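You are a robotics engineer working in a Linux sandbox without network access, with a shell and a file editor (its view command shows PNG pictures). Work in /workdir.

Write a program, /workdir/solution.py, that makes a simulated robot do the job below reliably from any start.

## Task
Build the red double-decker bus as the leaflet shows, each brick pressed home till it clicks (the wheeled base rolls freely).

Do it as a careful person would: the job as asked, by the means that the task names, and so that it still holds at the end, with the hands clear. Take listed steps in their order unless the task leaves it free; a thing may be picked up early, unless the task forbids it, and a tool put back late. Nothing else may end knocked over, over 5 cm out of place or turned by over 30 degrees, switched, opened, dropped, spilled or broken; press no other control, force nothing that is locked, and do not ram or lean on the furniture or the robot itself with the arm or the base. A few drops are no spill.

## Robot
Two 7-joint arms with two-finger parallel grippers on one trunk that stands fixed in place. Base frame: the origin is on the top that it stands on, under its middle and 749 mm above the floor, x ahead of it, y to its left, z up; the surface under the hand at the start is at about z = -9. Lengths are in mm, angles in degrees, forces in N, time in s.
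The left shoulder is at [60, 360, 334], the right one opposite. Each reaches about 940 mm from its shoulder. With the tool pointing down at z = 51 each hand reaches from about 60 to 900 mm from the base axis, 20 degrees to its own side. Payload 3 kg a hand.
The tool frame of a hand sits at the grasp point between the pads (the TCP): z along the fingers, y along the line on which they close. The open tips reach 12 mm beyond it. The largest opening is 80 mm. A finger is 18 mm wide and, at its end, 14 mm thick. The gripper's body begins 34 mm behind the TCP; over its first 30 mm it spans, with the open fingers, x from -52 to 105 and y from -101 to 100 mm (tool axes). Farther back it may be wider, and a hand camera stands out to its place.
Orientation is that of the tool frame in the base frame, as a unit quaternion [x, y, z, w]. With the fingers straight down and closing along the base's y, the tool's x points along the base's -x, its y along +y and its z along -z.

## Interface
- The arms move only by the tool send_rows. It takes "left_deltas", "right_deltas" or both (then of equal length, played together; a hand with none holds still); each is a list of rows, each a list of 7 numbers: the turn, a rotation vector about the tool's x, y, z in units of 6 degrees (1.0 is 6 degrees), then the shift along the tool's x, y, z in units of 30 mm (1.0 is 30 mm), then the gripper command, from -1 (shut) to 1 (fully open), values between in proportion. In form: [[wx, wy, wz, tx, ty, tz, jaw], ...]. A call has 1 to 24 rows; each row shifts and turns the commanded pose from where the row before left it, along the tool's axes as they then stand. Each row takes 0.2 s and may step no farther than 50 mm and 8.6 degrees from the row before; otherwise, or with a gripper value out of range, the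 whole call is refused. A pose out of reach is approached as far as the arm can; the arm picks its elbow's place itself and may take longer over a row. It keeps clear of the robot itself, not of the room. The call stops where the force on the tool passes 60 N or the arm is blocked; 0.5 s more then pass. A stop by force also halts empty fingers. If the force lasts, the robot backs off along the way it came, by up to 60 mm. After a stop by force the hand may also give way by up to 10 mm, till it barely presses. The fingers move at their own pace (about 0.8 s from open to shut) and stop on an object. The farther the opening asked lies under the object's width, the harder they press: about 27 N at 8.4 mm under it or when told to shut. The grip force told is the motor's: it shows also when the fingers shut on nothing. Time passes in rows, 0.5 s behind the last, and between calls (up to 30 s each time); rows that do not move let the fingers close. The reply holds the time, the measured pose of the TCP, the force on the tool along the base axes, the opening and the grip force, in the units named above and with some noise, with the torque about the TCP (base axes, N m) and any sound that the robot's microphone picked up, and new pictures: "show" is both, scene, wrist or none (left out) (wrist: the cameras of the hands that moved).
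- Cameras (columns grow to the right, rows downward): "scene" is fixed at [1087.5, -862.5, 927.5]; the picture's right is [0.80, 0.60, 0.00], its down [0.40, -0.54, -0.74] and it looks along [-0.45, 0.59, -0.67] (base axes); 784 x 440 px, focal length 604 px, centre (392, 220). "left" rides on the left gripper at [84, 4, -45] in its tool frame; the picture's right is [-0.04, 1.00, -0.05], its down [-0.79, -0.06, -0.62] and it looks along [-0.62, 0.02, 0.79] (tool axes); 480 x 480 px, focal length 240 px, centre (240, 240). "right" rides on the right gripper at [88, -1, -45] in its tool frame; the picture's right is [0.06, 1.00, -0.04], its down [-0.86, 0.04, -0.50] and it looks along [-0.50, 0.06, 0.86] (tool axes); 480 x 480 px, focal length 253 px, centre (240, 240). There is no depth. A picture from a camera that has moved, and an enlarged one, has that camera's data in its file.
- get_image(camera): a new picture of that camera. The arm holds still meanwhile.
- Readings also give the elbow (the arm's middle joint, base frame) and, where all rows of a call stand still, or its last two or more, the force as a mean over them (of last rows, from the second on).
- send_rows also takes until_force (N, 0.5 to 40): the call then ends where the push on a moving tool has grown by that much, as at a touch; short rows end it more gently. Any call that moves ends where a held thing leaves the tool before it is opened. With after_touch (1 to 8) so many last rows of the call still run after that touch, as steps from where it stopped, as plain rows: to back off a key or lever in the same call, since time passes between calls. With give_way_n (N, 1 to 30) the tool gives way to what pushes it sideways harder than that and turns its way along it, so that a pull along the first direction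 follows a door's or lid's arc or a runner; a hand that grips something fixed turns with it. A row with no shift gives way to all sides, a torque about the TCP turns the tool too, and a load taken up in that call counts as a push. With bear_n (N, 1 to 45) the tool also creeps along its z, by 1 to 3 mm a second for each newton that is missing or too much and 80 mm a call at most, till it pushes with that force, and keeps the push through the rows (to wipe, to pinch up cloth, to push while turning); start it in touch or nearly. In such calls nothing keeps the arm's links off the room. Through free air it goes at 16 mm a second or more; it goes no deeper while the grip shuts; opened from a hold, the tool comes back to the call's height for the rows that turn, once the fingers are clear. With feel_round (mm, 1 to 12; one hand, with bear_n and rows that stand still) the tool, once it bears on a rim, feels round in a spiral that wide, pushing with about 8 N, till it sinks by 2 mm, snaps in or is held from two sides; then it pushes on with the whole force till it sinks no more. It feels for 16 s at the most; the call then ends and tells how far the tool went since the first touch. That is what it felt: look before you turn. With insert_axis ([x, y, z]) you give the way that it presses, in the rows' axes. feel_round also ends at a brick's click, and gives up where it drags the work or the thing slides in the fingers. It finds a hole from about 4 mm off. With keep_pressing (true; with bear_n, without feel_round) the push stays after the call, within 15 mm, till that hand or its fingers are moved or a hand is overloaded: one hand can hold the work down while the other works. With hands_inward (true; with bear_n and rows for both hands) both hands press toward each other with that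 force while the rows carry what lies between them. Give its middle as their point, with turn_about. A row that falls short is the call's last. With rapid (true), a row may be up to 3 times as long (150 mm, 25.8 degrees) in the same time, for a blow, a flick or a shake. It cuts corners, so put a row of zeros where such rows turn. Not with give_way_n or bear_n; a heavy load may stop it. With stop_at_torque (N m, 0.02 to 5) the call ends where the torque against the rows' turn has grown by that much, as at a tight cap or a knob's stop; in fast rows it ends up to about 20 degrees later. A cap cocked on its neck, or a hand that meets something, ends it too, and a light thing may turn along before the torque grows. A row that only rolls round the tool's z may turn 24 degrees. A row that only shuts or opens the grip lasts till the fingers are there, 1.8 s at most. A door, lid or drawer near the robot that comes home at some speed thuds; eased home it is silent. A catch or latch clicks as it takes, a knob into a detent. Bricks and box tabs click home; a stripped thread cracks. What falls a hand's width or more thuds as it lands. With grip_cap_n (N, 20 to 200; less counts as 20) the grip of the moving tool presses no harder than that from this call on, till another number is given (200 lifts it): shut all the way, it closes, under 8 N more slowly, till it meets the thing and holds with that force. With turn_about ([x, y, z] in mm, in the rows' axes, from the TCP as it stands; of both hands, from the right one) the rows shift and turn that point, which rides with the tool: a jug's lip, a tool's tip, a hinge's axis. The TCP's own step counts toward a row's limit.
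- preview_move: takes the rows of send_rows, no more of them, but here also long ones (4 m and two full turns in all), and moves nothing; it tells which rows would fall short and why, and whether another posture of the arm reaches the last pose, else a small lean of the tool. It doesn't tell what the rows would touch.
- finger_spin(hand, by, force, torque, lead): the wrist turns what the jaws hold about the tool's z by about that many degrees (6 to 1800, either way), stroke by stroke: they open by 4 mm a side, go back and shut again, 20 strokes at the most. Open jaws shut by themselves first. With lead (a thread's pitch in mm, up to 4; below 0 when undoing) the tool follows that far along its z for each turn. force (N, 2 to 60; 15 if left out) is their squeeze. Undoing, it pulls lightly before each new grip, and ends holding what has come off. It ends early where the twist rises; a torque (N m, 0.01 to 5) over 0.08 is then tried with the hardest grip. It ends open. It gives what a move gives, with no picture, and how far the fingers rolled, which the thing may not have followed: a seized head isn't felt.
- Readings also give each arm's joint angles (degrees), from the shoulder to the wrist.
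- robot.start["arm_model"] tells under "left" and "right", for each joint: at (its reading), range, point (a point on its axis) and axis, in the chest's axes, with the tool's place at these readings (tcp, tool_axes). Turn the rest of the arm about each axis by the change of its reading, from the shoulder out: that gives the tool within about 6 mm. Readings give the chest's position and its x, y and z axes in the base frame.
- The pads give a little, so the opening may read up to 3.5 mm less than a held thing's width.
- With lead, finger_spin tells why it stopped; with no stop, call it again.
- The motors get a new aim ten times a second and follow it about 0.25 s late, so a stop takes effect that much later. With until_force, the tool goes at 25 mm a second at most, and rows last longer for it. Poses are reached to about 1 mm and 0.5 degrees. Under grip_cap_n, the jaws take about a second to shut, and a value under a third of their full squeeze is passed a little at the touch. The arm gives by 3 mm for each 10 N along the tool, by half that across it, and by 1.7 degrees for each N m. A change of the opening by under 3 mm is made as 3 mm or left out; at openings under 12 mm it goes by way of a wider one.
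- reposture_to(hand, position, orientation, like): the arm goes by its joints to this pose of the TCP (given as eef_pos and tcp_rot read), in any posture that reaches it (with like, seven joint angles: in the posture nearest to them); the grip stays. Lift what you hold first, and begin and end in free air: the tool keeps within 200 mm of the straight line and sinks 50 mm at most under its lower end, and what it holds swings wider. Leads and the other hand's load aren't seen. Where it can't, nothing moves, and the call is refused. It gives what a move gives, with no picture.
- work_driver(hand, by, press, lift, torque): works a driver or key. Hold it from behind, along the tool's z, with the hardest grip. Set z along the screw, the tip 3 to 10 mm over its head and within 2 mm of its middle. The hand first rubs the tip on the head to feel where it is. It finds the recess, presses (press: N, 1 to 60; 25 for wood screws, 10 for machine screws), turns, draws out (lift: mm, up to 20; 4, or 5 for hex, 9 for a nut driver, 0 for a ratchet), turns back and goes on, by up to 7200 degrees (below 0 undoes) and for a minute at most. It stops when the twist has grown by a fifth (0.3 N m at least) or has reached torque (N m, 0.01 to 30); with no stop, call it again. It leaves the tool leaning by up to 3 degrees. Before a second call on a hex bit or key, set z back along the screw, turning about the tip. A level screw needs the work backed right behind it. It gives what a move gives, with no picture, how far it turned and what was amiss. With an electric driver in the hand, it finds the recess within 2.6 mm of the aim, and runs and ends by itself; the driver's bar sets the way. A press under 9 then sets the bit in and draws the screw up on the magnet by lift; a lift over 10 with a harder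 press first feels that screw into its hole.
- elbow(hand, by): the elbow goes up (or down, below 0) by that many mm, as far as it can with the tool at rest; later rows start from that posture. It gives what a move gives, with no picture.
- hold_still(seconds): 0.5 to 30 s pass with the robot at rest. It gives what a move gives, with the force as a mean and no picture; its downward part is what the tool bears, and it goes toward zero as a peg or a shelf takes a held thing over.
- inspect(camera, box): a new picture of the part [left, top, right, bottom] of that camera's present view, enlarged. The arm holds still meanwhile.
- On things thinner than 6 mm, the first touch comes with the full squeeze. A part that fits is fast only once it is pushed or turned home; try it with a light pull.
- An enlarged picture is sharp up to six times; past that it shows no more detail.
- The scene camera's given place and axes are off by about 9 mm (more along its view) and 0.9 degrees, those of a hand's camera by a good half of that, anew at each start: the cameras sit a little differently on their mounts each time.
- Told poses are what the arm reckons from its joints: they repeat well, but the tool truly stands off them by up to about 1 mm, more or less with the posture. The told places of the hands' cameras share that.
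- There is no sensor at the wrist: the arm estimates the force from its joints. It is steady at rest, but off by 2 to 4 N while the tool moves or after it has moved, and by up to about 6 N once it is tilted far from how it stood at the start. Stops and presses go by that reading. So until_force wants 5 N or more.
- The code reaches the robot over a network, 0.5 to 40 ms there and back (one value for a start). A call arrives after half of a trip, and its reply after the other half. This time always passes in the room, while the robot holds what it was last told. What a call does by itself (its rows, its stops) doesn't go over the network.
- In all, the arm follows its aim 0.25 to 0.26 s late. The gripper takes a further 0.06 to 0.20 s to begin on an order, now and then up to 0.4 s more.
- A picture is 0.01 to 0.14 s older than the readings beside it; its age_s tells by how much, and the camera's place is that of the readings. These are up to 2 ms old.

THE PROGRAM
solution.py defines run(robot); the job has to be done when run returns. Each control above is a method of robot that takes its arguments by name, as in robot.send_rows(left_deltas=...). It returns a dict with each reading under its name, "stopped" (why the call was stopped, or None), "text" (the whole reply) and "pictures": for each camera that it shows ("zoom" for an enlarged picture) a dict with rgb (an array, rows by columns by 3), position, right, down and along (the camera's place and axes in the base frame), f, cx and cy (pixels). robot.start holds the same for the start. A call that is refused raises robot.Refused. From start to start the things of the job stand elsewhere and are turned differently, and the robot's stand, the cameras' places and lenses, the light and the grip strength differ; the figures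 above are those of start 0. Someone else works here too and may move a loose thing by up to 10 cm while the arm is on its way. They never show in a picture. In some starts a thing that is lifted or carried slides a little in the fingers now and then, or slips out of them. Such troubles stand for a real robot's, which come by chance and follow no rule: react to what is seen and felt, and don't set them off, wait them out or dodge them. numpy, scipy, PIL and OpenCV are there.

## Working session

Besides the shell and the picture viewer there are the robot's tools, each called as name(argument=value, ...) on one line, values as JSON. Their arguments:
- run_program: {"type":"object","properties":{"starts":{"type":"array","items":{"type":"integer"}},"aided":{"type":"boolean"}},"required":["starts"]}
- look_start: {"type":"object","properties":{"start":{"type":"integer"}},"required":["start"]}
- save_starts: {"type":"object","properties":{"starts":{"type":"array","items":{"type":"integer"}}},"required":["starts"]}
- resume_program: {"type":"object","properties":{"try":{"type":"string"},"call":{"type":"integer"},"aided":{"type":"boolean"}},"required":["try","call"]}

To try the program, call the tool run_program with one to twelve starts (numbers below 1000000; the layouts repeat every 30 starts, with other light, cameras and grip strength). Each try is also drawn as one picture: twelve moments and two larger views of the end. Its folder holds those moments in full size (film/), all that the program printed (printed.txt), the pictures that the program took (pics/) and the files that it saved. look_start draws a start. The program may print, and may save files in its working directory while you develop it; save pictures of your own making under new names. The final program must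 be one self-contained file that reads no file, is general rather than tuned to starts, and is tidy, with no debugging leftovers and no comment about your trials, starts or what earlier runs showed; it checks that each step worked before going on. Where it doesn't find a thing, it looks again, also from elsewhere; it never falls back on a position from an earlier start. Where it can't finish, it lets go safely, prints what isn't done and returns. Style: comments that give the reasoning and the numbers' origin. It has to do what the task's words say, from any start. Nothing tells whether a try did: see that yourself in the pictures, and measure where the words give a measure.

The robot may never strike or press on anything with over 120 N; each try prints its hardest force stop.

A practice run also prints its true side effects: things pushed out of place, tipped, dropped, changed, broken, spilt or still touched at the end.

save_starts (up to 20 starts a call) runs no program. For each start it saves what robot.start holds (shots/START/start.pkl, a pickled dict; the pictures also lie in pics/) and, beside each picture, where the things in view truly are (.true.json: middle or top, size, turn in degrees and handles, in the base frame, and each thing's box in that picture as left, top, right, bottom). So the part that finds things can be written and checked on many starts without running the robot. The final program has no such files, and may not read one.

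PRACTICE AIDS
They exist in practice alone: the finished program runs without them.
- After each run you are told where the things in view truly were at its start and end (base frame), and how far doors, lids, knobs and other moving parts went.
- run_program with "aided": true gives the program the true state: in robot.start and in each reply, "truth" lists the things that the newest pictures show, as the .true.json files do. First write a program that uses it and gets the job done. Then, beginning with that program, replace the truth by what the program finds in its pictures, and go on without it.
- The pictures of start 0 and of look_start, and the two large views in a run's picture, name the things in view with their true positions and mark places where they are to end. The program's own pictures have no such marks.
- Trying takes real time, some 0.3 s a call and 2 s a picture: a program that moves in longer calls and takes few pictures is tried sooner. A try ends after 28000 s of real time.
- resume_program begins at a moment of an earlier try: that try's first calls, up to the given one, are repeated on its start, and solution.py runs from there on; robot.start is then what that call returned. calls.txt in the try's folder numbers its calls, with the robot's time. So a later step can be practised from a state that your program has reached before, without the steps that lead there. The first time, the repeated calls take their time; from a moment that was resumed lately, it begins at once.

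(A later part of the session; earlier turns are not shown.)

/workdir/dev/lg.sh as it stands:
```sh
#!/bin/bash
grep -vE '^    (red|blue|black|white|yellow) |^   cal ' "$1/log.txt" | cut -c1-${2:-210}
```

run_program(starts=[3,4,6,7,9,12,14,15,17,18])

```text
start 3: the program ran to its end; ended at 879 s after 642 calls; force stops 0; side effects: none; picture: runs/019_start3/film.png
truly, at the start (base frame, mm): black wheeled base middle [385.0, 33.0, 21.0], turned 108.0 degrees; red two-by-four brick middle [445.0, 187.0, 14.0], turned -11.0 degrees; red two-by-four brick middle [602.0, 257.0, 14.0], turned -12.0 degrees; yellow two-by-two brick middle [521.0, -221.0, 14.0], turned 67.0 degrees; black two-by-two brick middle [344.0, -137.0, 14.0], turned -5.0 degrees; light blue two-by-four brick middle [497.0, -298.0, 14.0], turned 47.0 degrees; light blue two-by-four brick middle [542.0, -408.0, 14.0], turned -23.0 degrees; white two-by-three building plate middle [287.0, -268.0, 8.0], turned 89.0 degrees; white two-by-four building plate middle [374.0, -282.0, 8.0], turned -47.0 degrees; white two-by-three building plate middle [590.0, -246.0, 8.0], turned -150.0 degrees; red two-by-four brick middle [448.0, -191.0, 14.0], turned -103.0 degrees; red two-by-four brick middle [504.0, -1.0, 14.0], turned 5.0 degrees; black two-by-two brick middle [632.0, -155.0, 14.0], turned 29.0 degrees; light blue two-by-four brick middle [374.0, -398.0, 14.0], turned 19.0 degrees; red two-by-two brick middle [322.0, -185.0, 14.0], turned 3.0 degrees; light blue two-by-four brick middle [690.0, 232.0, 14.0], turned 2.0 degrees
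truly, at the end (base frame, mm): black wheeled base middle [458.0, 46.0, 21.0], turned 166.0 degrees; red two-by-four brick middle [442.0, 50.0, 46.0], turned 166.0 degrees; red two-by-four brick middle [442.0, 50.0, 91.0], turned 166.0 degrees; yellow two-by-two brick middle [396.0, 62.0, 46.0], turned 166.0 degrees; black two-by-two brick middle [396.0, 61.0, 91.0], turned 76.0 degrees; light blue two-by-four brick middle [411.0, 58.0, 66.0], turned 166.0 degrees; light blue two-by-four brick middle [505.0, 35.0, 110.0], turned -14.0 degrees; white two-by-three building plate middle [404.0, 60.0, 78.0], turned -14.0 degrees; white two-by-four building plate middle [458.0, 46.0, 78.0], turned -14.0 degrees; white two-by-three building plate middle [512.0, 33.0, 78.0], turned 166.0 degrees; red two-by-four brick middle [505.0, 35.0, 91.0], turned 166.0 degrees; red two-by-four brick middle [505.0, 35.0, 46.0], turned 166.0 degrees; black two-by-two brick middle [520.0, 31.0, 66.0], turned -104.0 degrees; light blue two-by-four brick middle [411.0, 58.0, 110.0], turned 166.0 degrees; red two-by-two brick middle [458.0, 46.0, 110.0], turned 76.0 degrees; light blue two-by-four brick middle [474.0, 43.0, 66.0], turned -14.0 degrees
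Setback: the red 2x4 brick isn't where it was
The bus is built.

start 4: the program ran to its end; ended at 632 s after 444 calls; force stops 1, the hardest at 65 N; side effects: none; picture: runs/019_start4/film.png
truly, at the start (base frame, mm): black wheeled base middle [641.0, -18.0, 27.0], turned -178.0 degrees; red two-by-four brick middle [474.0, -312.0, 20.0], turned -43.0 degrees; red two-by-four brick middle [487.0, -115.0, 20.0], turned 79.0 degrees; yellow two-by-two brick middle [426.0, -19.0, 20.0], turned 26.0 degrees; black two-by-two brick middle [396.0, -223.0, 20.0], turned 117.0 degrees; light blue two-by-four brick middle [739.0, 356.0, 20.0], turned 44.0 degrees; light blue two-by-four brick middle [409.0, -125.0, 20.0], turned 27.0 degrees; white two-by-three building plate middle [667.0, -310.0, 14.0], turned -82.0 degrees; white two-by-four building plate middle [673.0, -192.0, 14.0], turned 63.0 degrees; white two-by-three building plate middle [500.0, -268.0, 14.0], turned 128.0 degrees; red two-by-four brick middle [708.0, 207.0, 20.0], turned 82.0 degrees; red two-by-four brick middle [540.0, 184.0, 20.0], turned 90.0 degrees; black two-by-two brick middle [453.0, -216.0, 20.0], turned -156.0 degrees; light blue two-by-four brick middle [645.0, -100.0, 20.0], turned -173.0 degrees; red two-by-two brick middle [516.0, 282.0, 20.0], turned -79.0 degrees; light blue two-by-four brick middle [488.0, -2.0, 20.0], turned 45.0 degrees
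truly, at the end (base frame, mm): black wheeled base middle [627.0, -21.0, 27.0], turned -108.0 degrees; red two-by-four brick middle [584.0, -229.0, 20.0], turned -49.0 degrees; red two-by-four brick middle [611.0, -66.0, 52.0], turned 72.0 degrees; yellow two-by-two brick middle [647.0, 40.0, 52.0], turned 72.0 degrees; black two-by-two brick middle [396.0, -223.0, 20.0], turned 117.0 degrees; light blue two-by-four brick middle [740.0, 356.0, 20.0], turned 44.0 degrees; light blue two-by-four brick middle [409.0, -125.0, 20.0], turned 27.0 degrees; white two-by-three building plate middle [667.0, -310.0, 14.0], turned -82.0 degrees; white two-by-four building plate middle [625.0, -16.0, 89.0], turned 71.0 degrees; white two-by-three building plate middle [609.0, -74.0, 84.0], turned 71.0 degrees; red two-by-four brick middle [709.0, 207.0, 20.0], turned 82.0 degrees; red two-by-four brick middle [632.0, -6.0, 52.0], turned 72.0 degrees; black two-by-two brick middle [606.0, -82.0, 72.0], turned -108.0 degrees; light blue two-by-four brick middle [622.0, -36.0, 72.0], turned -108.0 degrees; red two-by-two brick middle [517.0, 282.0, 20.0], turned -79.0 degrees; light blue two-by-four brick middle [642.0, 25.0, 72.0], turned 72.0 degrees
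Setback: the blue 2x4 brick isn't where it was
Setback: the white 2x4 plate didn't click home
Setback: not to be seen: white 2x4 plate
Not done. Still to be built in: white 2x4 plate, white 2x3 plate, red 2x4 brick, red 2x4 brick, black 2x2 brick, blue 2x4 brick, red 2x2 brick, blue 2x4 brick, red 2x5 plate, red 2x5 plate

start 6: the program ran to its end; ended at 996 s after 766 calls; force stops 0; side effects: none; picture: runs/019_start6/film.png
truly, at the start (base frame, mm): black wheeled base middle [469.0, 210.0, 24.0], turned 82.0 degrees; red two-by-four brick middle [617.0, -175.0, 18.0], turned 23.0 degrees; red two-by-four brick middle [597.0, 154.0, 18.0], turned -11.0 degrees; yellow two-by-two brick middle [543.0, 38.0, 18.0], turned -9.0 degrees; black two-by-two brick middle [419.0, -244.0, 18.0], turned -160.0 degrees; light blue two-by-four brick middle [642.0, 272.0, 18.0], turned -68.0 degrees; light blue two-by-four brick middle [427.0, -88.0, 18.0], turned 149.0 degrees; white two-by-three building plate middle [680.0, -299.0, 12.0], turned -48.0 degrees; white two-by-four building plate middle [519.0, -246.0, 12.0], turned 72.0 degrees; white two-by-three building plate middle [513.0, -102.0, 12.0], turned -134.0 degrees; red two-by-four brick middle [693.0, 20.0, 18.0], turned -153.0 degrees; red two-by-four brick middle [687.0, 193.0, 18.0], turned -10.0 degrees; black two-by-two brick middle [519.0, -17.0, 18.0], turned -20.0 degrees; light blue two-by-four brick middle [546.0, -168.0, 18.0], turned 94.0 degrees; red two-by-two brick middle [470.0, -156.0, 18.0], turned -24.0 degrees; light blue two-by-four brick middle [364.0, -298.0, 18.0], turned -148.0 degrees
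truly, at the end (base frame, mm): black wheeled base middle [466.0, 146.0, 24.0], turned 83.0 degrees; red two-by-four brick middle [468.0, 162.0, 95.0], turned 83.0 degrees; red two-by-four brick middle [460.0, 99.0, 50.0], turned -97.0 degrees; yellow two-by-two brick middle [474.0, 210.0, 50.0], turned 173.0 degrees; black two-by-two brick middle [474.0, 210.0, 95.0], turned -97.0 degrees; light blue two-by-four brick middle [464.0, 131.0, 69.0], turned -97.0 degrees; light blue two-by-four brick middle [472.0, 194.0, 69.0], turned 83.0 degrees; white two-by-three building plate middle [473.0, 202.0, 82.0], turned -97.0 degrees; white two-by-four building plate middle [466.0, 146.0, 82.0], turned 83.0 degrees; white two-by-three building plate middle [459.0, 91.0, 82.0], turned -97.0 degrees; red two-by-four brick middle [460.0, 99.0, 95.0], turned -97.0 degrees; red two-by-four brick middle [468.0, 162.0, 50.0], turned -97.0 degrees; black two-by-two brick middle [458.0, 83.0, 69.0], turned -7.0 degrees; light blue two-by-four brick middle [460.0, 99.0, 114.0], turned 83.0 degrees; red two-by-two brick middle [466.0, 146.0, 114.0], turned -7.0 degrees; light blue two-by-four brick middle [472.0, 194.0, 114.0], turned -97.0 degrees
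Setback: the blue 2x4 brick isn't clearly to be seen where it was
The bus is built.

start 7: the program ran to its end; ended at 968 s after 708 calls; force stops 1, the hardest at 63 N; side effects: none; picture: runs/019_start7/film.png
truly, at the start (base frame, mm): black wheeled base middle [469.0, -17.0, 24.0], turned 169.0 degrees; red two-by-four brick middle [679.0, -192.0, 18.0], turned 34.0 degrees; red two-by-four brick middle [571.0, -100.0, 18.0], turned -114.0 degrees; yellow two-by-two brick middle [685.0, 38.0, 18.0], turned 35.0 degrees; black two-by-two brick middle [372.0, -273.0, 18.0], turned 75.0 degrees; light blue two-by-four brick middle [670.0, 312.0, 18.0], turned -54.0 degrees; light blue two-by-four brick middle [492.0, -311.0, 18.0], turned -62.0 degrees; white two-by-three building plate middle [632.0, -118.0, 12.0], turned -24.0 degrees; white two-by-four building plate middle [398.0, -118.0, 12.0], turned 125.0 degrees; white two-by-three building plate middle [652.0, -276.0, 12.0], turned 64.0 degrees; red two-by-four brick middle [702.0, -101.0, 18.0], turned 96.0 degrees; red two-by-four brick middle [715.0, 207.0, 18.0], turned 143.0 degrees; black two-by-two brick middle [593.0, -18.0, 18.0], turned 5.0 degrees; light blue two-by-four brick middle [511.0, 206.0, 18.0], turned -153.0 degrees; red two-by-two brick middle [492.0, -144.0, 18.0], turned -70.0 degrees; light blue two-by-four brick middle [573.0, -199.0, 18.0], turned -30.0 degrees
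truly, at the end (base frame, mm): black wheeled base middle [463.0, 73.0, 24.0], turned 79.0 degrees; red two-by-four brick middle [454.0, 26.0, 95.0], turned 79.0 degrees; red two-by-four brick middle [454.0, 26.0, 50.0], turned -101.0 degrees; yellow two-by-two brick middle [475.0, 136.0, 50.0], turned -11.0 degrees; black two-by-two brick middle [475.0, 136.0, 95.0], turned 79.0 degrees; light blue two-by-four brick middle [454.0, 26.0, 114.0], turned -101.0 degrees; light blue two-by-four brick middle [472.0, 120.0, 114.0], turned -101.0 degrees; white two-by-three building plate middle [452.0, 18.0, 82.0], turned -101.0 degrees; white two-by-four building plate middle [463.0, 73.0, 82.0], turned 79.0 degrees; white two-by-three building plate middle [473.0, 128.0, 82.0], turned 79.0 degrees; red two-by-four brick middle [466.0, 89.0, 95.0], turned 79.0 degrees; red two-by-four brick middle [466.0, 89.0, 50.0], turned 79.0 degrees; black two-by-two brick middle [451.0, 10.0, 69.0], turned -11.0 degrees; light blue two-by-four brick middle [460.0, 57.0, 69.0], turned -101.0 degrees; red two-by-two brick middle [463.0, 73.0, 114.0], turned -101.0 degrees; light blue two-by-four brick middle [472.0, 120.0, 69.0], turned -101.0 degrees
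Setback: the red 2x4 brick isn't where it was
The bus is built.

start 9: the program ran to its end; ended at 780 s after 532 calls; force stops 0; side effects: none; picture: runs/019_start9/film.png
truly, at the start (base frame, mm): black wheeled base middle [662.0, 31.0, 18.0], turned 170.0 degrees; red two-by-four brick middle [584.0, 221.0, 11.0], turned 6.0 degrees; red two-by-four brick middle [699.0, -133.0, 11.0], turned -55.0 degrees; yellow two-by-two brick middle [536.0, -266.0, 11.0], turned -122.0 degrees; black two-by-two brick middle [578.0, -257.0, 11.0], turned 167.0 degrees; light blue two-by-four brick middle [649.0, 391.0, 11.0], turned -100.0 degrees; light blue two-by-four brick middle [471.0, -214.0, 11.0], turned -9.0 degrees; white two-by-three building plate middle [575.0, -126.0, 5.0], turned -149.0 degrees; white two-by-four building plate middle [652.0, -50.0, 5.0], turned -140.0 degrees; white two-by-three building plate middle [418.0, -118.0, 5.0], turned 99.0 degrees; red two-by-four brick middle [479.0, 174.0, 11.0], turned 138.0 degrees; red two-by-four brick middle [732.0, -220.0, 11.0], turned 54.0 degrees; black two-by-two brick middle [521.0, 40.0, 11.0], turned 15.0 degrees; light blue two-by-four brick middle [493.0, -152.0, 11.0], turned 26.0 degrees; red two-by-two brick middle [529.0, 101.0, 11.0], turned -33.0 degrees; light blue two-by-four brick middle [462.0, 371.0, 11.0], turned 144.0 degrees
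truly, at the end (base frame, mm): black wheeled base middle [613.0, 9.0, 18.0], turned -113.0 degrees; red two-by-four brick middle [631.0, 53.0, 43.0], turned 68.0 degrees; red two-by-four brick middle [606.0, -6.0, 43.0], turned -113.0 degrees; yellow two-by-two brick middle [588.0, -51.0, 43.0], turned -23.0 degrees; black two-by-two brick middle [588.0, -51.0, 88.0], turned 157.0 degrees; light blue two-by-four brick middle [594.0, -36.0, 107.0], turned -113.0 degrees; light blue two-by-four brick middle [594.0, -36.0, 62.0], turned 67.0 degrees; white two-by-three building plate middle [591.0, -43.0, 75.0], turned -113.0 degrees; white two-by-four building plate middle [612.0, 9.0, 75.0], turned -113.0 degrees; white two-by-three building plate middle [634.0, 60.0, 75.0], turned 67.0 degrees; red two-by-four brick middle [631.0, 53.0, 88.0], turned -113.0 degrees; red two-by-four brick middle [606.0, -6.0, 88.0], turned 67.0 degrees; black two-by-two brick middle [637.0, 68.0, 62.0], turned 158.0 degrees; light blue two-by-four brick middle [619.0, 23.0, 62.0], turned 67.0 degrees; red two-by-two brick middle [612.0, 9.0, 107.0], turned -113.0 degrees; light blue two-by-four brick middle [631.0, 53.0, 107.0], turned -113.0 degrees
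Setback: the white 2x3 plate isn't where it was
The bus is built.

start 12: the program ran to its end; ended at 836 s after 620 calls; force stops 0; side effects: none; picture: runs/019_start12/film.png
truly, at the start (base frame, mm): black wheeled base middle [430.0, 163.0, 23.0], turned 101.0 degrees; red two-by-four brick middle [643.0, -51.0, 17.0], turned 19.0 degrees; red two-by-four brick middle [607.0, 417.0, 17.0], turned 17.0 degrees; yellow two-by-two brick middle [525.0, 86.0, 17.0], turned -88.0 degrees; black two-by-two brick middle [392.0, -161.0, 17.0], turned -149.0 degrees; light blue two-by-four brick middle [490.0, 230.0, 17.0], turned 65.0 degrees; light blue two-by-four brick middle [392.0, -107.0, 17.0], turned 159.0 degrees; white two-by-three building plate middle [664.0, -234.0, 10.0], turned -98.0 degrees; white two-by-four building plate middle [498.0, -5.0, 10.0], turned 132.0 degrees; white two-by-three building plate middle [527.0, -123.0, 10.0], turned 130.0 degrees; red two-by-four brick middle [397.0, 379.0, 17.0], turned -41.0 degrees; red two-by-four brick middle [547.0, 357.0, 17.0], turned -109.0 degrees; black two-by-two brick middle [625.0, 141.0, 17.0], turned -4.0 degrees; light blue two-by-four brick middle [417.0, -235.0, 17.0], turned -89.0 degrees; red two-by-two brick middle [414.0, -36.0, 17.0], turned -15.0 degrees; light blue two-by-four brick middle [590.0, -226.0, 17.0], turned -47.0 degrees
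truly, at the end (base frame, mm): black wheeled base middle [432.0, 161.0, 23.0], turned 99.0 degrees; red two-by-four brick middle [440.0, 114.0, 94.0], turned 99.0 degrees; red two-by-four brick middle [429.0, 177.0, 94.0], turned -81.0 degrees; yellow two-by-two brick middle [421.0, 224.0, 49.0], turned -81.0 degrees; black two-by-two brick middle [421.0, 224.0, 94.0], turned 100.0 degrees; light blue two-by-four brick middle [434.0, 146.0, 68.0], turned 99.0 degrees; light blue two-by-four brick middle [424.0, 209.0, 68.0], turned 99.0 degrees; white two-by-three building plate middle [423.0, 217.0, 81.0], turned -81.0 degrees; white two-by-four building plate middle [432.0, 161.0, 81.0], turned 99.0 degrees; white two-by-three building plate middle [441.0, 106.0, 81.0], turned 99.0 degrees; red two-by-four brick middle [429.0, 177.0, 49.0], turned -80.0 degrees; red two-by-four brick middle [440.0, 114.0, 49.0], turned -81.0 degrees; black two-by-two brick middle [442.0, 98.0, 68.0], turned 9.0 degrees; light blue two-by-four brick middle [439.0, 114.0, 113.0], turned -81.0 degrees; red two-by-two brick middle [432.0, 161.0, 113.0], turned 9.0 degrees; light blue two-by-four brick middle [424.0, 209.0, 113.0], turned -81.0 degrees
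Setback: the red 2x4 brick isn't where it was
The bus is built.

start 14: the program ran to its end; ended at 369 s after 209 calls; force stops 0; side effects: none; picture: runs/019_start14/film.png
truly, at the start (base frame, mm): black wheeled base middle [330.0, 51.0, 25.0], turned -101.0 degrees; red two-by-four brick middle [520.0, -247.0, 19.0], turned -81.0 degrees; red two-by-four brick middle [413.0, -270.0, 19.0], turned -54.0 degrees; yellow two-by-two brick middle [448.0, -92.0, 19.0], turned -94.0 degrees; black two-by-two brick middle [459.0, -326.0, 19.0], turned 6.0 degrees; light blue two-by-four brick middle [493.0, 230.0, 19.0], turned 44.0 degrees; light blue two-by-four brick middle [344.0, -288.0, 19.0], turned -43.0 degrees; white two-by-three building plate middle [349.0, -187.0, 12.0], turned 85.0 degrees; white two-by-four building plate middle [614.0, -341.0, 12.0], turned 115.0 degrees; white two-by-three building plate middle [537.0, -337.0, 12.0], turned -116.0 degrees; red two-by-four brick middle [367.0, 283.0, 19.0], turned -101.0 degrees; red two-by-four brick middle [631.0, 19.0, 19.0], turned 131.0 degrees; black two-by-two brick middle [579.0, -54.0, 19.0], turned -20.0 degrees; light blue two-by-four brick middle [467.0, -177.0, 19.0], turned 64.0 degrees; red two-by-two brick middle [336.0, -124.0, 19.0], turned -158.0 degrees; light blue two-by-four brick middle [473.0, 74.0, 19.0], turned -8.0 degrees
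truly, at the end (base frame, mm): black wheeled base middle [330.0, 51.0, 25.0], turned -101.0 degrees; red two-by-four brick middle [520.0, -247.0, 19.0], turned -81.0 degrees; red two-by-four brick middle [413.0, -270.0, 19.0], turned -54.0 degrees; yellow two-by-two brick middle [448.0, -92.0, 19.0], turned -94.0 degrees; black two-by-two brick middle [459.0, -326.0, 19.0], turned 6.0 degrees; light blue two-by-four brick middle [493.0, 230.0, 19.0], turned 44.0 degrees; light blue two-by-four brick middle [344.0, -288.0, 19.0], turned -43.0 degrees; white two-by-three building plate middle [371.0, -191.0, 12.0], turned 89.0 degrees; white two-by-four building plate middle [614.0, -341.0, 12.0], turned 115.0 degrees; white two-by-three building plate middle [537.0, -337.0, 12.0], turned -116.0 degrees; red two-by-four brick middle [367.0, 283.0, 19.0], turned -101.0 degrees; red two-by-four brick middle [631.0, 19.0, 19.0], turned 131.0 degrees; black two-by-two brick middle [579.0, -54.0, 19.0], turned -20.0 degrees; light blue two-by-four brick middle [467.0, -177.0, 19.0], turned 64.0 degrees; red two-by-two brick middle [336.0, -124.0, 19.0], turned -158.0 degrees; light blue two-by-four brick middle [494.0, 76.0, 19.0], turned 0.0 degrees
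Setback: there is no room to take the black 2x10 base
Setback: there is no room to take the black 2x10 base
Setback: there is no room to take the black 2x10 base
Setback: there is no room to take the black 2x10 base
Setback: there is no room to take the black 2x10 base
Setback: there is no room to take the black 2x10 base
Setback: there is no room to take the black 2x10 base
Setback: there is no room to take the black 2x10 base
Not done. Still to be built in: red 2x4 brick, red 2x4 brick, yellow 2x2 brick, black 2x2 brick, blue 2x4 brick, blue 2x4 brick, white 2x3 plate, white 2x4 plate, white 2x3 plate, red 2x4 brick, red 2x4 brick, black 2x2 brick, blue 2x4 brick, red 2x2 brick, blue 2x4 brick, red 2x5 plate, red 2x5 plate

start 15: the program ran to its end; ended at 831 s after 582 calls; force stops 0; side effects: none; picture: runs/019_start15/film.png
truly, at the start (base frame, mm): black wheeled base middle [421.0, 28.0, 20.0], turned -153.0 degrees; red two-by-four brick middle [718.0, -152.0, 14.0], turned -136.0 degrees; red two-by-four brick middle [466.0, -367.0, 14.0], turned 18.0 degrees; yellow two-by-two brick middle [564.0, -236.0, 14.0], turned 92.0 degrees; black two-by-two brick middle [521.0, -24.0, 14.0], turned 179.0 degrees; light blue two-by-four brick middle [629.0, 195.0, 14.0], turned -26.0 degrees; light blue two-by-four brick middle [560.0, -329.0, 14.0], turned -20.0 degrees; white two-by-three building plate middle [582.0, -171.0, 7.0], turned -172.0 degrees; white two-by-four building plate middle [645.0, -284.0, 7.0], turned -82.0 degrees; white two-by-three building plate middle [653.0, -72.0, 7.0], turned -50.0 degrees; red two-by-four brick middle [549.0, 327.0, 14.0], turned -78.0 degrees; red two-by-four brick middle [441.0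, -287.0, 14.0], turned -83.0 degrees; black two-by-two brick middle [450.0, 278.0, 14.0], turned -12.0 degrees; light blue two-by-four brick middle [466.0, -119.0, 14.0], turned -155.0 degrees; red two-by-two brick middle [505.0, -153.0, 14.0], turned 102.0 degrees; light blue two-by-four brick middle [372.0, 203.0, 14.0], turned 16.0 degrees
truly, at the end (base frame, mm): black wheeled base middle [403.0, 72.0, 20.0], turned -76.0 degrees; red two-by-four brick middle [399.0, 87.0, 46.0], turned -76.0 degrees; red two-by-four brick middle [399.0, 87.0, 90.0], turned 104.0 degrees; yellow two-by-two brick middle [387.0, 134.0, 46.0], turned 104.0 degrees; black two-by-two brick middle [419.0, 10.0, 65.0], turned 104.0 degrees; light blue two-by-four brick middle [415.0, 25.0, 110.0], turned -76.0 degrees; light blue two-by-four brick middle [560.0, -329.0, 14.0], turned -20.0 degrees; white two-by-three building plate middle [389.0, 126.0, 78.0], turned -76.0 degrees; white two-by-four building plate middle [403.0, 72.0, 78.0], turned -76.0 degrees; white two-by-three building plate middle [417.0, 17.0, 78.0], turned -76.0 degrees; red two-by-four brick middle [415.0, 25.0, 46.0], turned -76.0 degrees; red two-by-four brick middle [415.0, 25.0, 90.0], turned -76.0 degrees; black two-by-two brick middle [387.0, 134.0, 91.0], turned 14.0 degrees; light blue two-by-four brick middle [391.0, 118.0, 65.0], turned -76.0 degrees; red two-by-two brick middle [401.0, 77.0, 114.0], turned 104.0 degrees; light blue two-by-four brick middle [407.0, 56.0, 65.0], turned 104.0 degrees
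Setback: the white 2x3 plate slipped out of the fingers
Setback: the red 2x2 brick didn't click home
Setback: not to be seen: red 2x2 brick
Not done. Still to be built in: red 2x2 brick, blue 2x4 brick, red 2x5 plate, red 2x5 plate

start 17: the program ran to its end; ended at 771 s after 484 calls; force stops 0; side effects: none; picture: runs/019_start17/film.png
truly, at the start (base frame, mm): black wheeled base middle [442.0, -170.0, 23.0], turned -57.0 degrees; red two-by-four brick middle [628.0, -555.0, 17.0], turned 125.0 degrees; red two-by-four brick middle [644.0, -321.0, 17.0], turned -179.0 degrees; yellow two-by-two brick middle [564.0, -250.0, 17.0], turned 168.0 degrees; black two-by-two brick middle [456.0, -466.0, 17.0], turned -22.0 degrees; light blue two-by-four brick middle [630.0, -9.0, 17.0], turned 106.0 degrees; light blue two-by-four brick middle [498.0, -570.0, 17.0], turned 156.0 degrees; white two-by-three building plate middle [745.0, -342.0, 11.0], turned 22.0 degrees; white two-by-four building plate middle [732.0, -424.0, 11.0], turned 117.0 degrees; white two-by-three building plate middle [700.0, -201.0, 11.0], turned -17.0 degrees; red two-by-four brick middle [420.0, -22.0, 17.0], turned 117.0 degrees; red two-by-four brick middle [403.0, 44.0, 17.0], turned 26.0 degrees; black two-by-two brick middle [512.0, -298.0, 17.0], turned 47.0 degrees; light blue two-by-four brick middle [626.0, -394.0, 17.0], turned 175.0 degrees; red two-by-two brick middle [750.0, -521.0, 17.0], turned 167.0 degrees; light blue two-by-four brick middle [568.0, -82.0, 17.0], turned 1.0 degrees
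truly, at the end (base frame, mm): black wheeled base middle [450.0, -172.0, 23.0], turned -91.0 degrees; red two-by-four brick middle [450.0, -156.0, 94.0], turned -91.0 degrees; red two-by-four brick middle [449.0, -220.0, 94.0], turned -91.0 degrees; yellow two-by-two brick middle [451.0, -108.0, 49.0], turned 89.0 degrees; black two-by-two brick middle [451.0, -108.0, 94.0], turned -1.0 degrees; light blue two-by-four brick middle [451.0, -124.0, 68.0], turned 89.0 degrees; light blue two-by-four brick middle [451.0, -124.0, 113.0], turned -91.0 degrees; white two-by-three building plate middle [451.0, -116.0, 81.0], turned 89.0 degrees; white two-by-four building plate middle [450.0, -172.0, 81.0], turned 89.0 degrees; white two-by-three building plate middle [448.0, -228.0, 81.0], turned 89.0 degrees; red two-by-four brick middle [449.0, -220.0, 49.0], turned 89.0 degrees; red two-by-four brick middle [450.0, -156.0, 49.0], turned 89.0 degrees; black two-by-two brick middle [448.0, -236.0, 68.0], turned -91.0 degrees; light blue two-by-four brick middle [449.0, -220.0, 113.0], turned -91.0 degrees; red two-by-two brick middle [450.0, -172.0, 113.0], turned -91.0 degrees; light blue two-by-four brick middle [449.0, -188.0, 68.0], turned -91.0 degrees
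Setback: the red 2x4 brick isn't where it was
The bus is built.

start 18: the program ran to its end; ended at 773 s after 503 calls; force stops 0; side effects: none; picture: runs/019_start18/film.png
truly, at the start (base frame, mm): black wheeled base middle [577.0, 73.0, 24.0], turned 101.0 degrees; red two-by-four brick middle [474.0, 75.0, 17.0], turned -93.0 degrees; red two-by-four brick middle [494.0, -305.0, 17.0], turned -29.0 degrees; yellow two-by-two brick middle [378.0, -98.0, 17.0], turned 87.0 degrees; black two-by-two brick middle [636.0, 131.0, 17.0], turned 104.0 degrees; light blue two-by-four brick middle [425.0, -196.0, 17.0], turned -176.0 degrees; light blue two-by-four brick middle [505.0, -111.0, 17.0], turned 38.0 degrees; white two-by-three building plate middle [648.0, -154.0, 11.0], turned -51.0 degrees; white two-by-four building plate middle [694.0, -261.0, 11.0], turned -50.0 degrees; white two-by-three building plate middle [404.0, -271.0, 11.0], turned -152.0 degrees; red two-by-four brick middle [404.0, 121.0, 17.0], turned 52.0 degrees; red two-by-four brick middle [415.0, 216.0, 17.0], turned 163.0 degrees; black two-by-two brick middle [337.0, 199.0, 17.0], turned -94.0 degrees; light blue two-by-four brick middle [705.0, -63.0, 13.0], turned 97.0 degrees; red two-by-two brick middle [439.0, -100.0, 17.0], turned -130.0 degrees; light blue two-by-four brick middle [452.0, 327.0, 17.0], turned -61.0 degrees
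truly, at the end (base frame, mm): black wheeled base middle [495.0, 47.0, 24.0], turned 142.0 degrees; red two-by-four brick middle [482.0, 57.0, 49.0], turned 142.0 degrees; red two-by-four brick middle [482.0, 57.0, 94.0], turned 142.0 degrees; yellow two-by-two brick middle [444.0, 86.0, 49.0], turned 52.0 degrees; black two-by-two brick middle [545.0, 8.0, 69.0], turned 142.0 degrees; light blue two-by-four brick middle [457.0, 77.0, 113.0], turned -38.0 degrees; light blue two-by-four brick middle [507.0, 37.0, 69.0], turned -38.0 degrees; white two-by-three building plate middle [539.0, 13.0, 81.0], turned 142.0 degrees; white two-by-four building plate middle [495.0, 47.0, 81.0], turned -38.0 degrees; white two-by-three building plate middle [451.0, 81.0, 81.0], turned -38.0 degrees; red two-by-four brick middle [533.0, 18.0, 94.0], turned 142.0 degrees; red two-by-four brick middle [533.0, 18.0, 49.0], turned 142.0 degrees; black two-by-two brick middle [444.0, 86.0, 94.0], turned -128.0 degrees; light blue two-by-four brick middle [457.0, 77.0, 69.0], turned 142.0 degrees; red two-by-two brick middle [495.0, 47.0, 113.0], turned -38.0 degrees; light blue two-by-four brick middle [533.0, 18.0, 114.0], turned -38.0 degrees
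Setback: the red 2x4 brick isn't where it was
The bus is built.
```

```bash
cd /workdir; dev/lg.sh runs/019_start4 250 | awk '/^ADD 8 /,/^SETBACK/' | sed 's/ lead .*\] \[/ T[/; s/  */ /g' | cut -c1-150 | head -60; echo ------; dev/lg.sh runs/019_start15 250 | awk '/^ADD 14 /,/^SETBACK/' | sed 's/ lead .*\] \[/ T[/; s/  */ /g' | cut -c1-150 | head -40
```

```text
ADD 8 white 2x4 plate [ 673.31 -191.06 8.39] 498.7 cpu 82.22
 straighten [ 31. 34. -16. 108. 14. 39. -57.] [ 15. 33. 0. 108. -1. 39. -47.] [-0.4 -0.14 -0.3 0.13 0.22 -0.1 ]
 examine right white 2x4 plate mark 0.93 change [-1.26 -0.87 0.04 0.2 -0.03 0.07] z 0.04 tilt 0.2
 hover right yaw 0 lean 0.0 open 40.6 cost -7.25 mark 0.95 [-0.01 -0.05 0.14 0.12 -0.12 0. ]
 shut short -1.32 z 12.58 err [-0.46 0.71 -1.12] 30.7 48.8 [-0.7 -0.9 5.4] 511.1
 load mark 0.83 [ 0.41 -0.05 -0.08 0.01 0.06 0.15] sd [0.15 0.02 0.09 0.12 0.07 0.06]
 bus mark 0.86 [ 0.08 -0.05 0.08 0.12 -0.01 -0.09] sd [0.05 0.07 0.13 0.14 0.07 0.07] [ 26. 35. 6. 101. -5. 45. -38.]
 tap [-0.27 -0.25 -3.68 0.07 0.13 0.02] [ 1.3 -0.7 4.3]
 tap [-0.68 -0.22 -4.38 0.07 0.13 -0.14] [ 0.1 -1.4 7.3]
 tap [-0.59 0.38 -4.18 -0.35 0.11 -0.14] [-0.3 -0.3 6.3]
 tap [-0.68 -0.54 -4.28 0.07 0.13 -0.14] [0. 0.1 6.6]
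 tap [-0.56 0.48 -4.08 0.13 0.03 0.18] [ 0.7 -1.4 5.1]
 press [0.2 0.4 0. ] F [-1.3 -0.3 6.1] T[0.23 0.44 0. ]
 press [0. 0. 0.] F [-1.9 0.3 6.7] T[0.51 0.18 0.14]
 press [0. 0.1 0. ] F [-1.2 1.5 11. ] T[0.4 0.28 0.11]
 press [0. 0.3 0. ] F [-0.2 1.2 14.3] T[0.44 0.29 0.12]
 press [0. 0.4 0. ] F [-0.8 1.7 20.3] T[0.06 0.52 0.09]
 press [0. 0.2 0. ] F [-0.8 1.6 23.1] T[0.21 0.47 0.15]
 press [-0.2 -0.3 -0.1] F [-0.3 1.4 26.8] T[0.14 0.65 0.03]
 press [-0.1 0.3 -0.4] F [ 1.5 1.7 30.4] T[0.1 0.45 0.06]
 press [-0.1 0.2 -1.2] F [ 1.2 1.2 34.9] T[0.18 0.49 0.09]
 press [-0.1 0.2 -1.5] F [ 0.1 1.4 38.2] T[0.14 0.63 0.1 ]
 press [-0.2 0.5 -2.1] F [-0.6 1.1 40.5] T[0.1 0.22 0.11]
 stopped 535.2 stopped in row 1 (right hand): the force on the tool passed its limit at 65 N (the readings are from after the stop); the commanded pos
 press [-0.6 -0.6 -4.4] F [-1. 0.4 0.8] T[0.08 0.19 0.09]
 pressed 0 0 click False [ 0.21 0.86 0.32 1.22 -0.88 0.18] [-0.3 -1. 5.9]
 examine right black 2x10 base mark 0.6 change [-7.26 -0.33 0.34 -0.7 3.62 -1.67] z 0.41 tilt 3.63
 marks 0.86 0.8
 CHECK False [ 4.13 2.8 4.13 0.05 -0.29 -0.05]
SETBACK 8 the white 2x4 plate didn't click home
------
ADD 14 red 2x2 brick [ 504.89 -153.9 1.98] 693.5 cpu 84.62
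 straighten [ 60. 18. -33. 139. 20. 28. -92.] [ 24. 15. 1. 139. -2. 26. -76.] [-0. 0. 0.2 -0.09 0.07 -0.09]
 examine right red 2x2 brick mark 0.92 change [ 0.98 0.18 -1.07 0.05 -0.13 -0.14] z -1.07 tilt 0.14
 hover right yaw 0 lean 0.0 open 40.6 cost -7.25 mark 0.93 [ 0.09 -0.01 0.24 -0.18 -0.06 -0.14]
 shut short 0.39 z 19.39 err [0.81 0.4 0.39] 30.9 27.8 [1.8 0.3 1.6] 709.4
 load mark 0.81 [ 0.05 -0.01 0.22 -0. 0.05 0.04] sd [0.16 0.03 0.08 0.14 0.13 0.17]
 bus mark 0.78 [-0.43 0.47 0.31 0.06 0.17 0.03] sd [0.04 0.07 0.11 0.12 0.05 0.07] [ 42. 17. 11. 126. -5. 37. -48.]
 tap [-0.69 0.15 -3.56 0.12 -0.14 -0.03] [-0.9 -0.4 6. ]
 tap [ 0.06 0.03 -4.06 0.21 -0.21 -0.03] [1.4 1.2 4.2]
 tap [-0.52 0.29 -4.26 0.01 0.09 -0.13] [-0.9 0.4 4.5]
 tap [-0.76 -0.39 -4.46 -0.27 -0.27 -0.13] [ 0.2 -0.7 3.9]
 tap [-0.81 -0.61 -4.36 0.1 0.02 0.36] [-0.4 -1.7 4.5]
 press [-0.2 0.4 0. ] F [-0.6 -0.4 4.1] T[ 0.13 0.03 -0.04]
 press [-0.2 0.2 -0.1] F [-0.1 1.3 8.9] T[-0.24 0.15 -0.22]
 press [ 0. -0.3 -0.1] F [ 0.4 1.1 12.4] T[ 0.14 0.16 -0.16]
 press [-0.2 0.4 -0.1] F [-1. 0.1 19.2] T[ 0.07 0.03 -0.15]
 press [-0.1 0.1 -0.2] F [-0.4 0.4 24.1] T[-0.16 0.35 -0.19]
 press [ 0. -0.4 -0.2] F [-0.7 1.8 27.3] T[-0.14 0.01 -0.1 ]
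 press [-0.2 0.7 -0.5] F [-2. 1.5 33.9] T[-0.34 0.09 0. ]
 press [ 0.1 -0.6 -0.2] F [-1.8 2. 37.4] T[-0.3 0.15 -0.04]
 press [-0.2 0.7 -1. ] F [-1.3 2.5 40.9] T[-0.32 0.26 -0.14]
 press [ 0. 0.2 -1.3] F [-1.2 1.2 44.7] T[-0.22 0.25 -0.1 ]
 press [ -0.2 -1.6 -11. ] F [ 5.4 2.9 31.4] T[-0.14 0.14 0.09]
 pressed 0 0 click False [ 0.3 -0.11 6.54 0.1 0.02 0.29] [-0.7 -1.4 7.2]
 examine right black 2x10 base mark 0.66 change [-6.64 -0.02 -0.16 0.17 -0.03 0.12] z 0.17 tilt 0.22
 marks 0.7 0.74
 CHECK False [ 5.86 0.03 3.66 0.18 -0.09 -0.21]
SETBACK 14 the red 2x2 brick didn't click home
```

```bash
cd /workdir && cat > dev/taps.py <<'E'
import sys,re,glob,numpy as np
num=lambda l:[np.array(x.split(),float) for x in re.findall(r'\[([^\]]*)\]',l)]
one=[];
for f in sorted(glob.glob(sys.argv[1]+'*/log.txt')):
    taps=[];pr=[];pend=None
    for l in open(f):
        s=l.strip()
        if s.startswith('ADD'): tag=' '.join(s.split()[1:4])
        if s.startswith('bus mark'):
            bm=num(s)
            if pend: print(pend,'then',bm[0][:3]);pend=None
        if s.startswith('tap'): taps.append(num(s)[0][:3])
        if s.startswith('press ['): pr.append(num(s))
        if s.startswith('pressed'):
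            ok='True' in s
            if len(taps)==1 and ok: one.append([*taps[0],num(s)[0][2],max(p[1][2] for p in pr)])
            else:
                t=f"{f.split('/')[1][4:]} {tag} {ok} sd{bm[1][:2]} first{taps[0][:2]} {[round(-float(t[2]),1) for t in taps]} end {num(s)[0][2]}"
                if ok: print(t)
                else: pend=t
            taps=[];pr=[]
one=np.array(one);np.set_printoptions(precision=2,suppress=True)
print(len(one),np.percentile(one,[0,10,50,90,100],axis=0).T)
E
python dev/taps.py runs/019
```

```text
start12 1 red 2x4 True sd[0.05 0.04] first[-0.93  0.78] [3.5, 3.5, 3.1] end -0.62
start12 2 red 2x4 True sd[0.12 0.13] first[0.04 0.07] [3.5, 3.6, 3.5, 3.5, 3.4] end -0.02
start12 5 blue 2x4 False sd[0.05 0.08] first[-0.53  1.14] [4.0, 4.0, 4.2, 4.1, 4.1] end -4.0 then [-0.59  0.24  0.07]
start12 6 blue 2x4 True sd[0.03 0.04] first[ 0.19 -0.07] [3.5, 3.3] end -0.13
start12 8 white 2x4 True sd[0.05 0.07] first[-1.19 -0.4 ] [3.7, 3.8, 3.8, 3.8, 3.8] end -0.37
start12 9 white 2x3 True sd[0.03 0.03] first[0.28 0.5 ] [3.5, 3.6, 3.3] end 0.24
start12 13 blue 2x4 True sd[0.15 0.21] first[-0.39  0.54] [3.5, 3.5, 3.5, 3.6, 3.5] end -0.27
start12 15 blue 2x4 True sd[0.04 0.04] first[0.07 0.01] [3.6, 3.8, 4.0, 4.0, 3.7] end 0.03
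start12 16 red 2x5 True sd[0.05 0.04] first[-0.3   0.34] [3.5, 4.0, 3.4] end -0.04
start12 17 red 2x5 True sd[0.16 0.21] first[0.06 0.17] [3.8, 3.7, 3.6, 3.5, 3.7] end -0.38
start15 1 red 2x4 True sd[0.04 0.04] first[-0.64 -0.13] [3.7, 3.5, 3.5, 3.4] end -0.18
start15 2 red 2x4 True sd[0.04 0.09] first[ 0.12 -0.11] [3.6, 3.3] end -0.04
start15 3 yellow 2x2 True sd[0.04 0.04] first[-0.85 -0.14] [4.1, 4.1, 3.5, 3.3] end -0.1
start15 5 blue 2x4 True sd[0.07 0.09] first[-0.14 -0.03] [3.5, 3.6, 3.5, 3.5] end -0.05
start15 6 blue 2x4 True sd[0.03 0.04] first[-1.19 -0.03] [5.9, 5.8, 5.4, 5.3, 5.0] end -1.75
start15 7 white 2x3 True sd[0.16 0.1 ] first[-0.71 -0.83] [3.9, 3.9, 3.8, 3.8, 4.0] end -0.36
start15 8 white 2x4 True sd[0.04 0.07] first[-0.67 -0.66] [3.6, 3.6, 3.4] end -0.15
start15 11 red 2x4 True sd[0.04 0.09] first[-1.21 -0.46] [3.8, 3.8, 3.4] end -0.15
start18 3 yellow 2x2 True sd[0.04 0.03] first[-0.83 -0.4 ] [4.2, 4.0, 2.9] end -0.18
start18 4 black 2x2 True sd[0.03 0.03] first[-1.3  -0.31] [3.8, 3.8, 2.8] end 0.22
start18 14 red 2x2 True sd[0.05 0.06] first[-0.43 -0.38] [4.3, 3.1] end -0.1
start18 15 blue 2x4 True sd[0.04 0.04] first[0.06 0.01] [3.7, 3.9, 3.4] end -0.07
start18 17 red 2x5 True sd[0.04 0.05] first[ 0.67 -0.26] [4.0, 3.8, 2.9] end 0.36
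start3 1 red 2x4 True sd[0.04 0.04] first[-0.83 -0.01] [3.6, 3.3] end -0.32
start3 3 yellow 2x2 True sd[0.04 0.03] first[0.16 0.15] [3.7, 4.0, 3.9, 3.8, 3.9] end -0.55
start3 4 black 2x2 False sd[0.03 0.03] first[-0.65  0.46] [4.1, 4.1, 4.0, 3.9, 4.1] end -4.03 then [-3.19  0.39 -0.02]
start3 6 blue 2x4 True sd[0.04 0.04] first[-0.12  0.35] [3.5, 3.6, 3.5, 3.5, 3.5] end -0.22
start3 7 white 2x3 True sd[0.03 0.03] first[0.03 0.01] [3.5, 3.6, 3.5, 3.5, 3.6] end -0.03
start3 8 white 2x4 True sd[0.05 0.07] first[ 0.88 -0.2 ] [3.7, 3.6, 3.5, 3.6, 3.7] end -0.18
start3 13 blue 2x4 False sd[0.03 0.03] first[-1.02  0.53] [3.5, 4.4, 4.2, 4.5, 4.0] end -4.04 then [ 5.63 -0.56  0.05]
start3 15 blue 2x4 True sd[0.04 0.04] first[ 0.22 -0.14] [3.6, 3.8, 3.5, 3.4] end -0.14
start4 1 red 2x4 True sd[0.24 0.29] first[ 0.09 -0.3 ] [4.0, 3.2] end 0.25
start4 2 red 2x4 True sd[0.12 0.18] first[0.09 0.69] [4.0, 3.9, 4.0, 4.0, 4.0] end -0.55
start4 5 blue 2x4 True sd[0.07 0.1 ] first[0.04 0.24] [3.5, 3.6, 3.6, 3.5, 3.5] end -0.54
start4 6 blue 2x4 True sd[0.03 0.04] first[-0.58  0.18] [3.5, 3.7, 3.7, 3.2] end 0.08
start6 1 red 2x4 True sd[0.05 0.04] first[-0.02  0.66] [4.1, 4.0, 3.9, 3.2] end 0.19
start6 2 red 2x4 True sd[0.13 0.16] first[-0.    0.16] [3.5, 3.6, 3.2] end -0.28
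start6 4 black 2x2 True sd[0.18 0.14] first[-0.57 -0.16] [3.5, 3.6, 3.5, 3.6, 3.4] end -0.32
start6 6 blue 2x4 True sd[0.03 0.04] first[-1.22  0.18] [3.7, 3.8, 4.2, 3.7, 3.9] end -0.48
start6 7 white 2x3 False sd[0.16 0.2 ] first[-0.35  0.17] [3.8, 4.0, 3.9, 4.7, 4.7] end -4.64 then [-2.19  0.55 -0.02]
start6 7 white 2x3 False sd[0.15 0.19] first[-1.26 -0.56] [4.8, 4.4, 4.8, 4.4, 4.8] end -4.57 then [-1.67 -0.31 -0.  ]
start6 7 white 2x3 False sd[0.15 0.17] first[-1.37  0.16] [4.7, 4.7, 4.7, 4.7, 4.6] end -4.58 then [-1.78  0.33 -0.27]
start6 7 white 2x3 True sd[0.14 0.14] first[-1.05 -0.23] [4.9, 4.0, 4.0, 4.3, 4.2] end -1.03
start6 8 white 2x4 True sd[0.04 0.06] first[ 0.26 -0.1 ] [4.2, 3.9, 3.8, 3.9, 4.0] end -0.6
start6 9 white 2x3 False sd[0.03 0.03] first[ 0.14 -0.73] [4.4, 4.3, 4.5, 4.2, 4.3] end -4.17 then [-3.55 -0.03 -0.14]
start6 9 white 2x3 True sd[0.03 0.03] first[-1.19 -0.78] [6.5, 6.5, 2.9] end -0.26
start6 11 red 2x4 True sd[0.04 0.07] first[-0.69  0.63] [4.6, 4.2, 3.9, 4.1, 4.0] end -0.77
start6 13 blue 2x4 False sd[0.15 0.21] first[-0.14 -0.23] [3.8, 3.8, 4.0, 4.5, 4.6] end -4.47 then [ 0.22 -0.25 -0.16]
start6 13 blue 2x4 False sd[0.15 0.21] first[-0.72  0.01] [3.8, 3.8, 3.9, 4.0, 4.8] end -4.76 then [-1.93  0.16 -0.1 ]
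start6 13 blue 2x4 True sd[0.15 0.2 ] first[-0.47  0.02] [4.1, 4.1, 4.3, 3.9, 4.2] end -0.91
start6 15 blue 2x4 True sd[0.04 0.04] first[-0.54  0.92] [4.9, 4.2, 4.2, 4.3, 4.1] end -0.9
start6 17 red 2x5 True sd[0.04 0.04] first[ 0.33 -0.06] [4.0, 4.1, 4.7, 3.9, 3.9] end -0.38
start7 6 blue 2x4 True sd[0.03 0.04] first[-0.74  1.04] [4.4, 4.4, 3.6, 3.8, 3.7] end -0.1
start7 8 white 2x4 True sd[0.05 0.07] first[-0.44 -0.14] [3.7, 3.9, 3.7, 3.6, 3.6] end -0.09
start7 11 red 2x4 False sd[0.05 0.08] first[-0.84  0.04] [3.5, 4.4, 4.3, 4.4, 4.5] end -4.64 then [4.73 0.44 0.02]
start7 11 red 2x4 True sd[0.05 0.08] first[-0.41 -0.53] [3.6, 3.9, 3.5, 3.8, 3.7] end -0.51
start7 12 black 2x2 True sd[0.03 0.03] first[-0.57 -0.23] [3.7, 3.6, 3.8, 4.0, 3.9] end -0.56
start7 13 blue 2x4 False sd[0.04 0.03] first[-0.21  0.31] [3.5, 3.7, 4.2, 4.5, 4.4] end -4.34 then [2.27 0.   0.34]
start7 13 blue 2x4 True sd[0.04 0.03] first[0.62 0.63] [4.1, 3.2] end 0.11
start7 14 red 2x2 False sd[0.05 0.06] first[ 0.02 -0.23] [3.6, 4.4, 4.5, 4.1, 4.2] end -4.32 then [-2.68  0.37 -0.09]
start7 15 blue 2x4 True sd[0.04 0.05] first[-0.27 -0.21] [3.7, 4.0, 3.8, 3.7, 4.0] end -0.51
start7 17 red 2x5 False sd[0.14 0.19] first[-0.65  0.73] [5.2, 5.5, 5.3, 5.6, 4.9] end -3.86 then [-3.05 -0.13  0.03]
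start7 17 red 2x5 True sd[0.15 0.2 ] first[-0.28  0.7 ] [4.0, 3.4] end 0.08
start9 4 black 2x2 True sd[0.03 0.03] first[ 0.69 -0.52] [4.1, 3.4] end -0.23
start9 7 white 2x3 True sd[0.04 0.02] first[ 0.17 -0.26] [3.5, 3.6, 3.6, 3.4] end -0.17
start9 9 white 2x3 True sd[0.12 0.06] first[-0.62 -0.25] [3.5, 2.9] end 0.27
start9 15 blue 2x4 True sd[0.04 0.04] first[-0.47  0.24] [3.5, 3.4] end -0.15
85 [[-1.94 -0.99 -0.33  0.41  1.01]
 [-0.81 -0.47 -0.02  0.34  0.56]
 [-3.45 -3.41 -3.23 -2.89 -2.55]
 [-0.33 -0.23  0.05  0.42  0.51]
 [ 2.2   6.48 12.8  31.94 54.3 ]]
```

```bash
cd /workdir && cat > dev/clicks.py <<'E'
import sys,re,glob,numpy as np
num=lambda l:[np.array(x.split(),float) for x in re.findall(r'\[([^\]]*)\]',l)]
for f in sorted(sum((glob.glob(a+'*/log.txt') for a in sys.argv[1:]),[])):
    base=0;pr=[];out=[];g=0
    for l in open(f):
        s=l.strip()
        if s.startswith('shut'): g=s.split(']')[1].split()[1]
        if s.startswith('tap'): base=num(s)[1][2]
        if s.startswith('press ['): pr.append(num(s)[1][2])
        if s.startswith('pressed'):
            out.append(('%2.0f' if 'True' in s else '(%.0f)')%(max(pr+[0])+base));pr=[];base=0
    print(f.split('/')[1][4:].ljust(8),g,' '.join(out))
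E
python dev/clicks.py runs/016 runs/019;  dev/lg.sh runs/019_start7 250 | grep -B7 -A9 'passed its limit' | sed 's/ lead .*\] \[/ T[/; s/  */ /g' | cut -c1-120
```

```text
start0   26.8 18 18  9 27 20 22 (49) (50) 15 20 17 (52) 17 17  7 24  9 21 19 30
start11  29.5 21 18 10 14 27 28 22 18 16 22 25 10 20 10 15 30 25
start13  66.2 14 14  8 (48)  9 18 18 (56) 16 18  9 14 18 (48) (51)  8 18  8 20 21 17
start2   48.9 15 15  6  9 15 22 13 15 12 21 16 22 17  7 19 26 30
start3   53.6 
start5   25.1 14 23  8 15 20 27 10 14 10 16 12  7 21  8 12 22 19
start12  48.5 31 28 15 18 (55) 38 54 21 25 17 24 38 15 52 15 46 31 36
start14  27.8 
start15  27.8 23 22 11 17 31 30 22 23 15 24 24 14 29 (49)
start17  61.7 14 10  8  5 12 15  8 13 10 13 13  6  9 14  8 18 14
start18  43.6  9 16 10  4 10 12 11 10 11  9 11  6 10  8 19 16 12
start3   54.1 32 32 20 (51) 15 46 49 22 38 30 34 42 16 (54) 23 16 46 31 44
start4   48.8 26 23 12 15 27 34 27 (46)
start6   65.0 23 19 10 14 26 40 (53) (54) (53) 55 23 (53) 16 22 30 19 (52) (56) 36 12 26 39 40
start7   66.5 25 23 11 14 26 51 24 48 21 35 (55) 42 14 (53) 24 (54) 14 44 57 (55) 37
start9   47.3 15 17 11 14 29 23 19 18 16 28 19 14 22  9 27 20 47
 press [-0.3 -0.8 -0.1] F [-2.3 0.9 5.5] T[-0.62 -0.15 0.29]
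 press [-0.1 0.2 -0.2] F [-0.1 0.4 7.7] T[-0.63 -0.21 0.24]
 press [-0.1 0.5 -0.3] F [-2.2 1. 14. ] T[-0.87 0.22 0.09]
 press [-0.3 -0.3 -0.3] F [-4.3 2.1 22.1] T[-0.95 0.05 0.13]
 press [-0.3 0.4 -0.4] F [-0.1 0.6 24. ] T[-0.75 0.37 -0.06]
 press [ 0. 0.9 -0.3] F [ 1. 0.3 28.6] T[-0.13 0.24 0.19]
 press [-0.3 -0.7 -0.5] F [-1.7 0.8 35.7] T[0.26 0.11 0.31]
 stopped 928.5 stopped in row 1 (left hand): the force on the tool passed its limit at 63 N (the readings are from after
 press [-0.4 0. -1. ] F [ -2.2 0.5 -20.9] T[-0.26 0.05 0.28]
 pressed 0 0 click False [-0.27 0.05 -3.86 -0.2 0.69 0.2 ] [ 0.6 1. -1.2]
 load mark 0.87 [-0.21 0. 0.41 -0.07 2.24 -0.04] sd [0.12 0.02 0.06 0.1 0.05 0.04]
 bus mark 0.25 [-3.05 -0.13 0.03 -0.05 0.08 0.01] sd [0.19 0.27 0.33 0.19 0.14 0.24] [ 23. 4. 9. 141. -1. 35. -68.]
 straighten [ 19. 1. 17. 136. -0. 42. -154.] [ 19. 1. 17. 137. -1. 42. -154.] [ 0. -0. 0.2 0.01 0.11 -0. ]
 examine left black 2x10 base mark 0.79 change [ 5.54 -0.4 -0.03 0.1 0.11 0.18] z 0.39 tilt 0.15
 load mark 0.87 [ 0.04 -0. -0. -0.01 -0.04 -0.01] sd [0.13 0.02 0.06 0.1 0.06 0.05]
 bus mark 0.85 [-0.37 0.48 -0.08 -0.09 0.02 -0.16] sd [0.15 0.2 0.27 0.13 0.11 0.17] [ 21. 4. 10. 140. -5. 37. -66.]
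 tap [-0.28 0.7 -4.04 -0.39 0.17 -0.06] [0.2 1.4 2.6]
```

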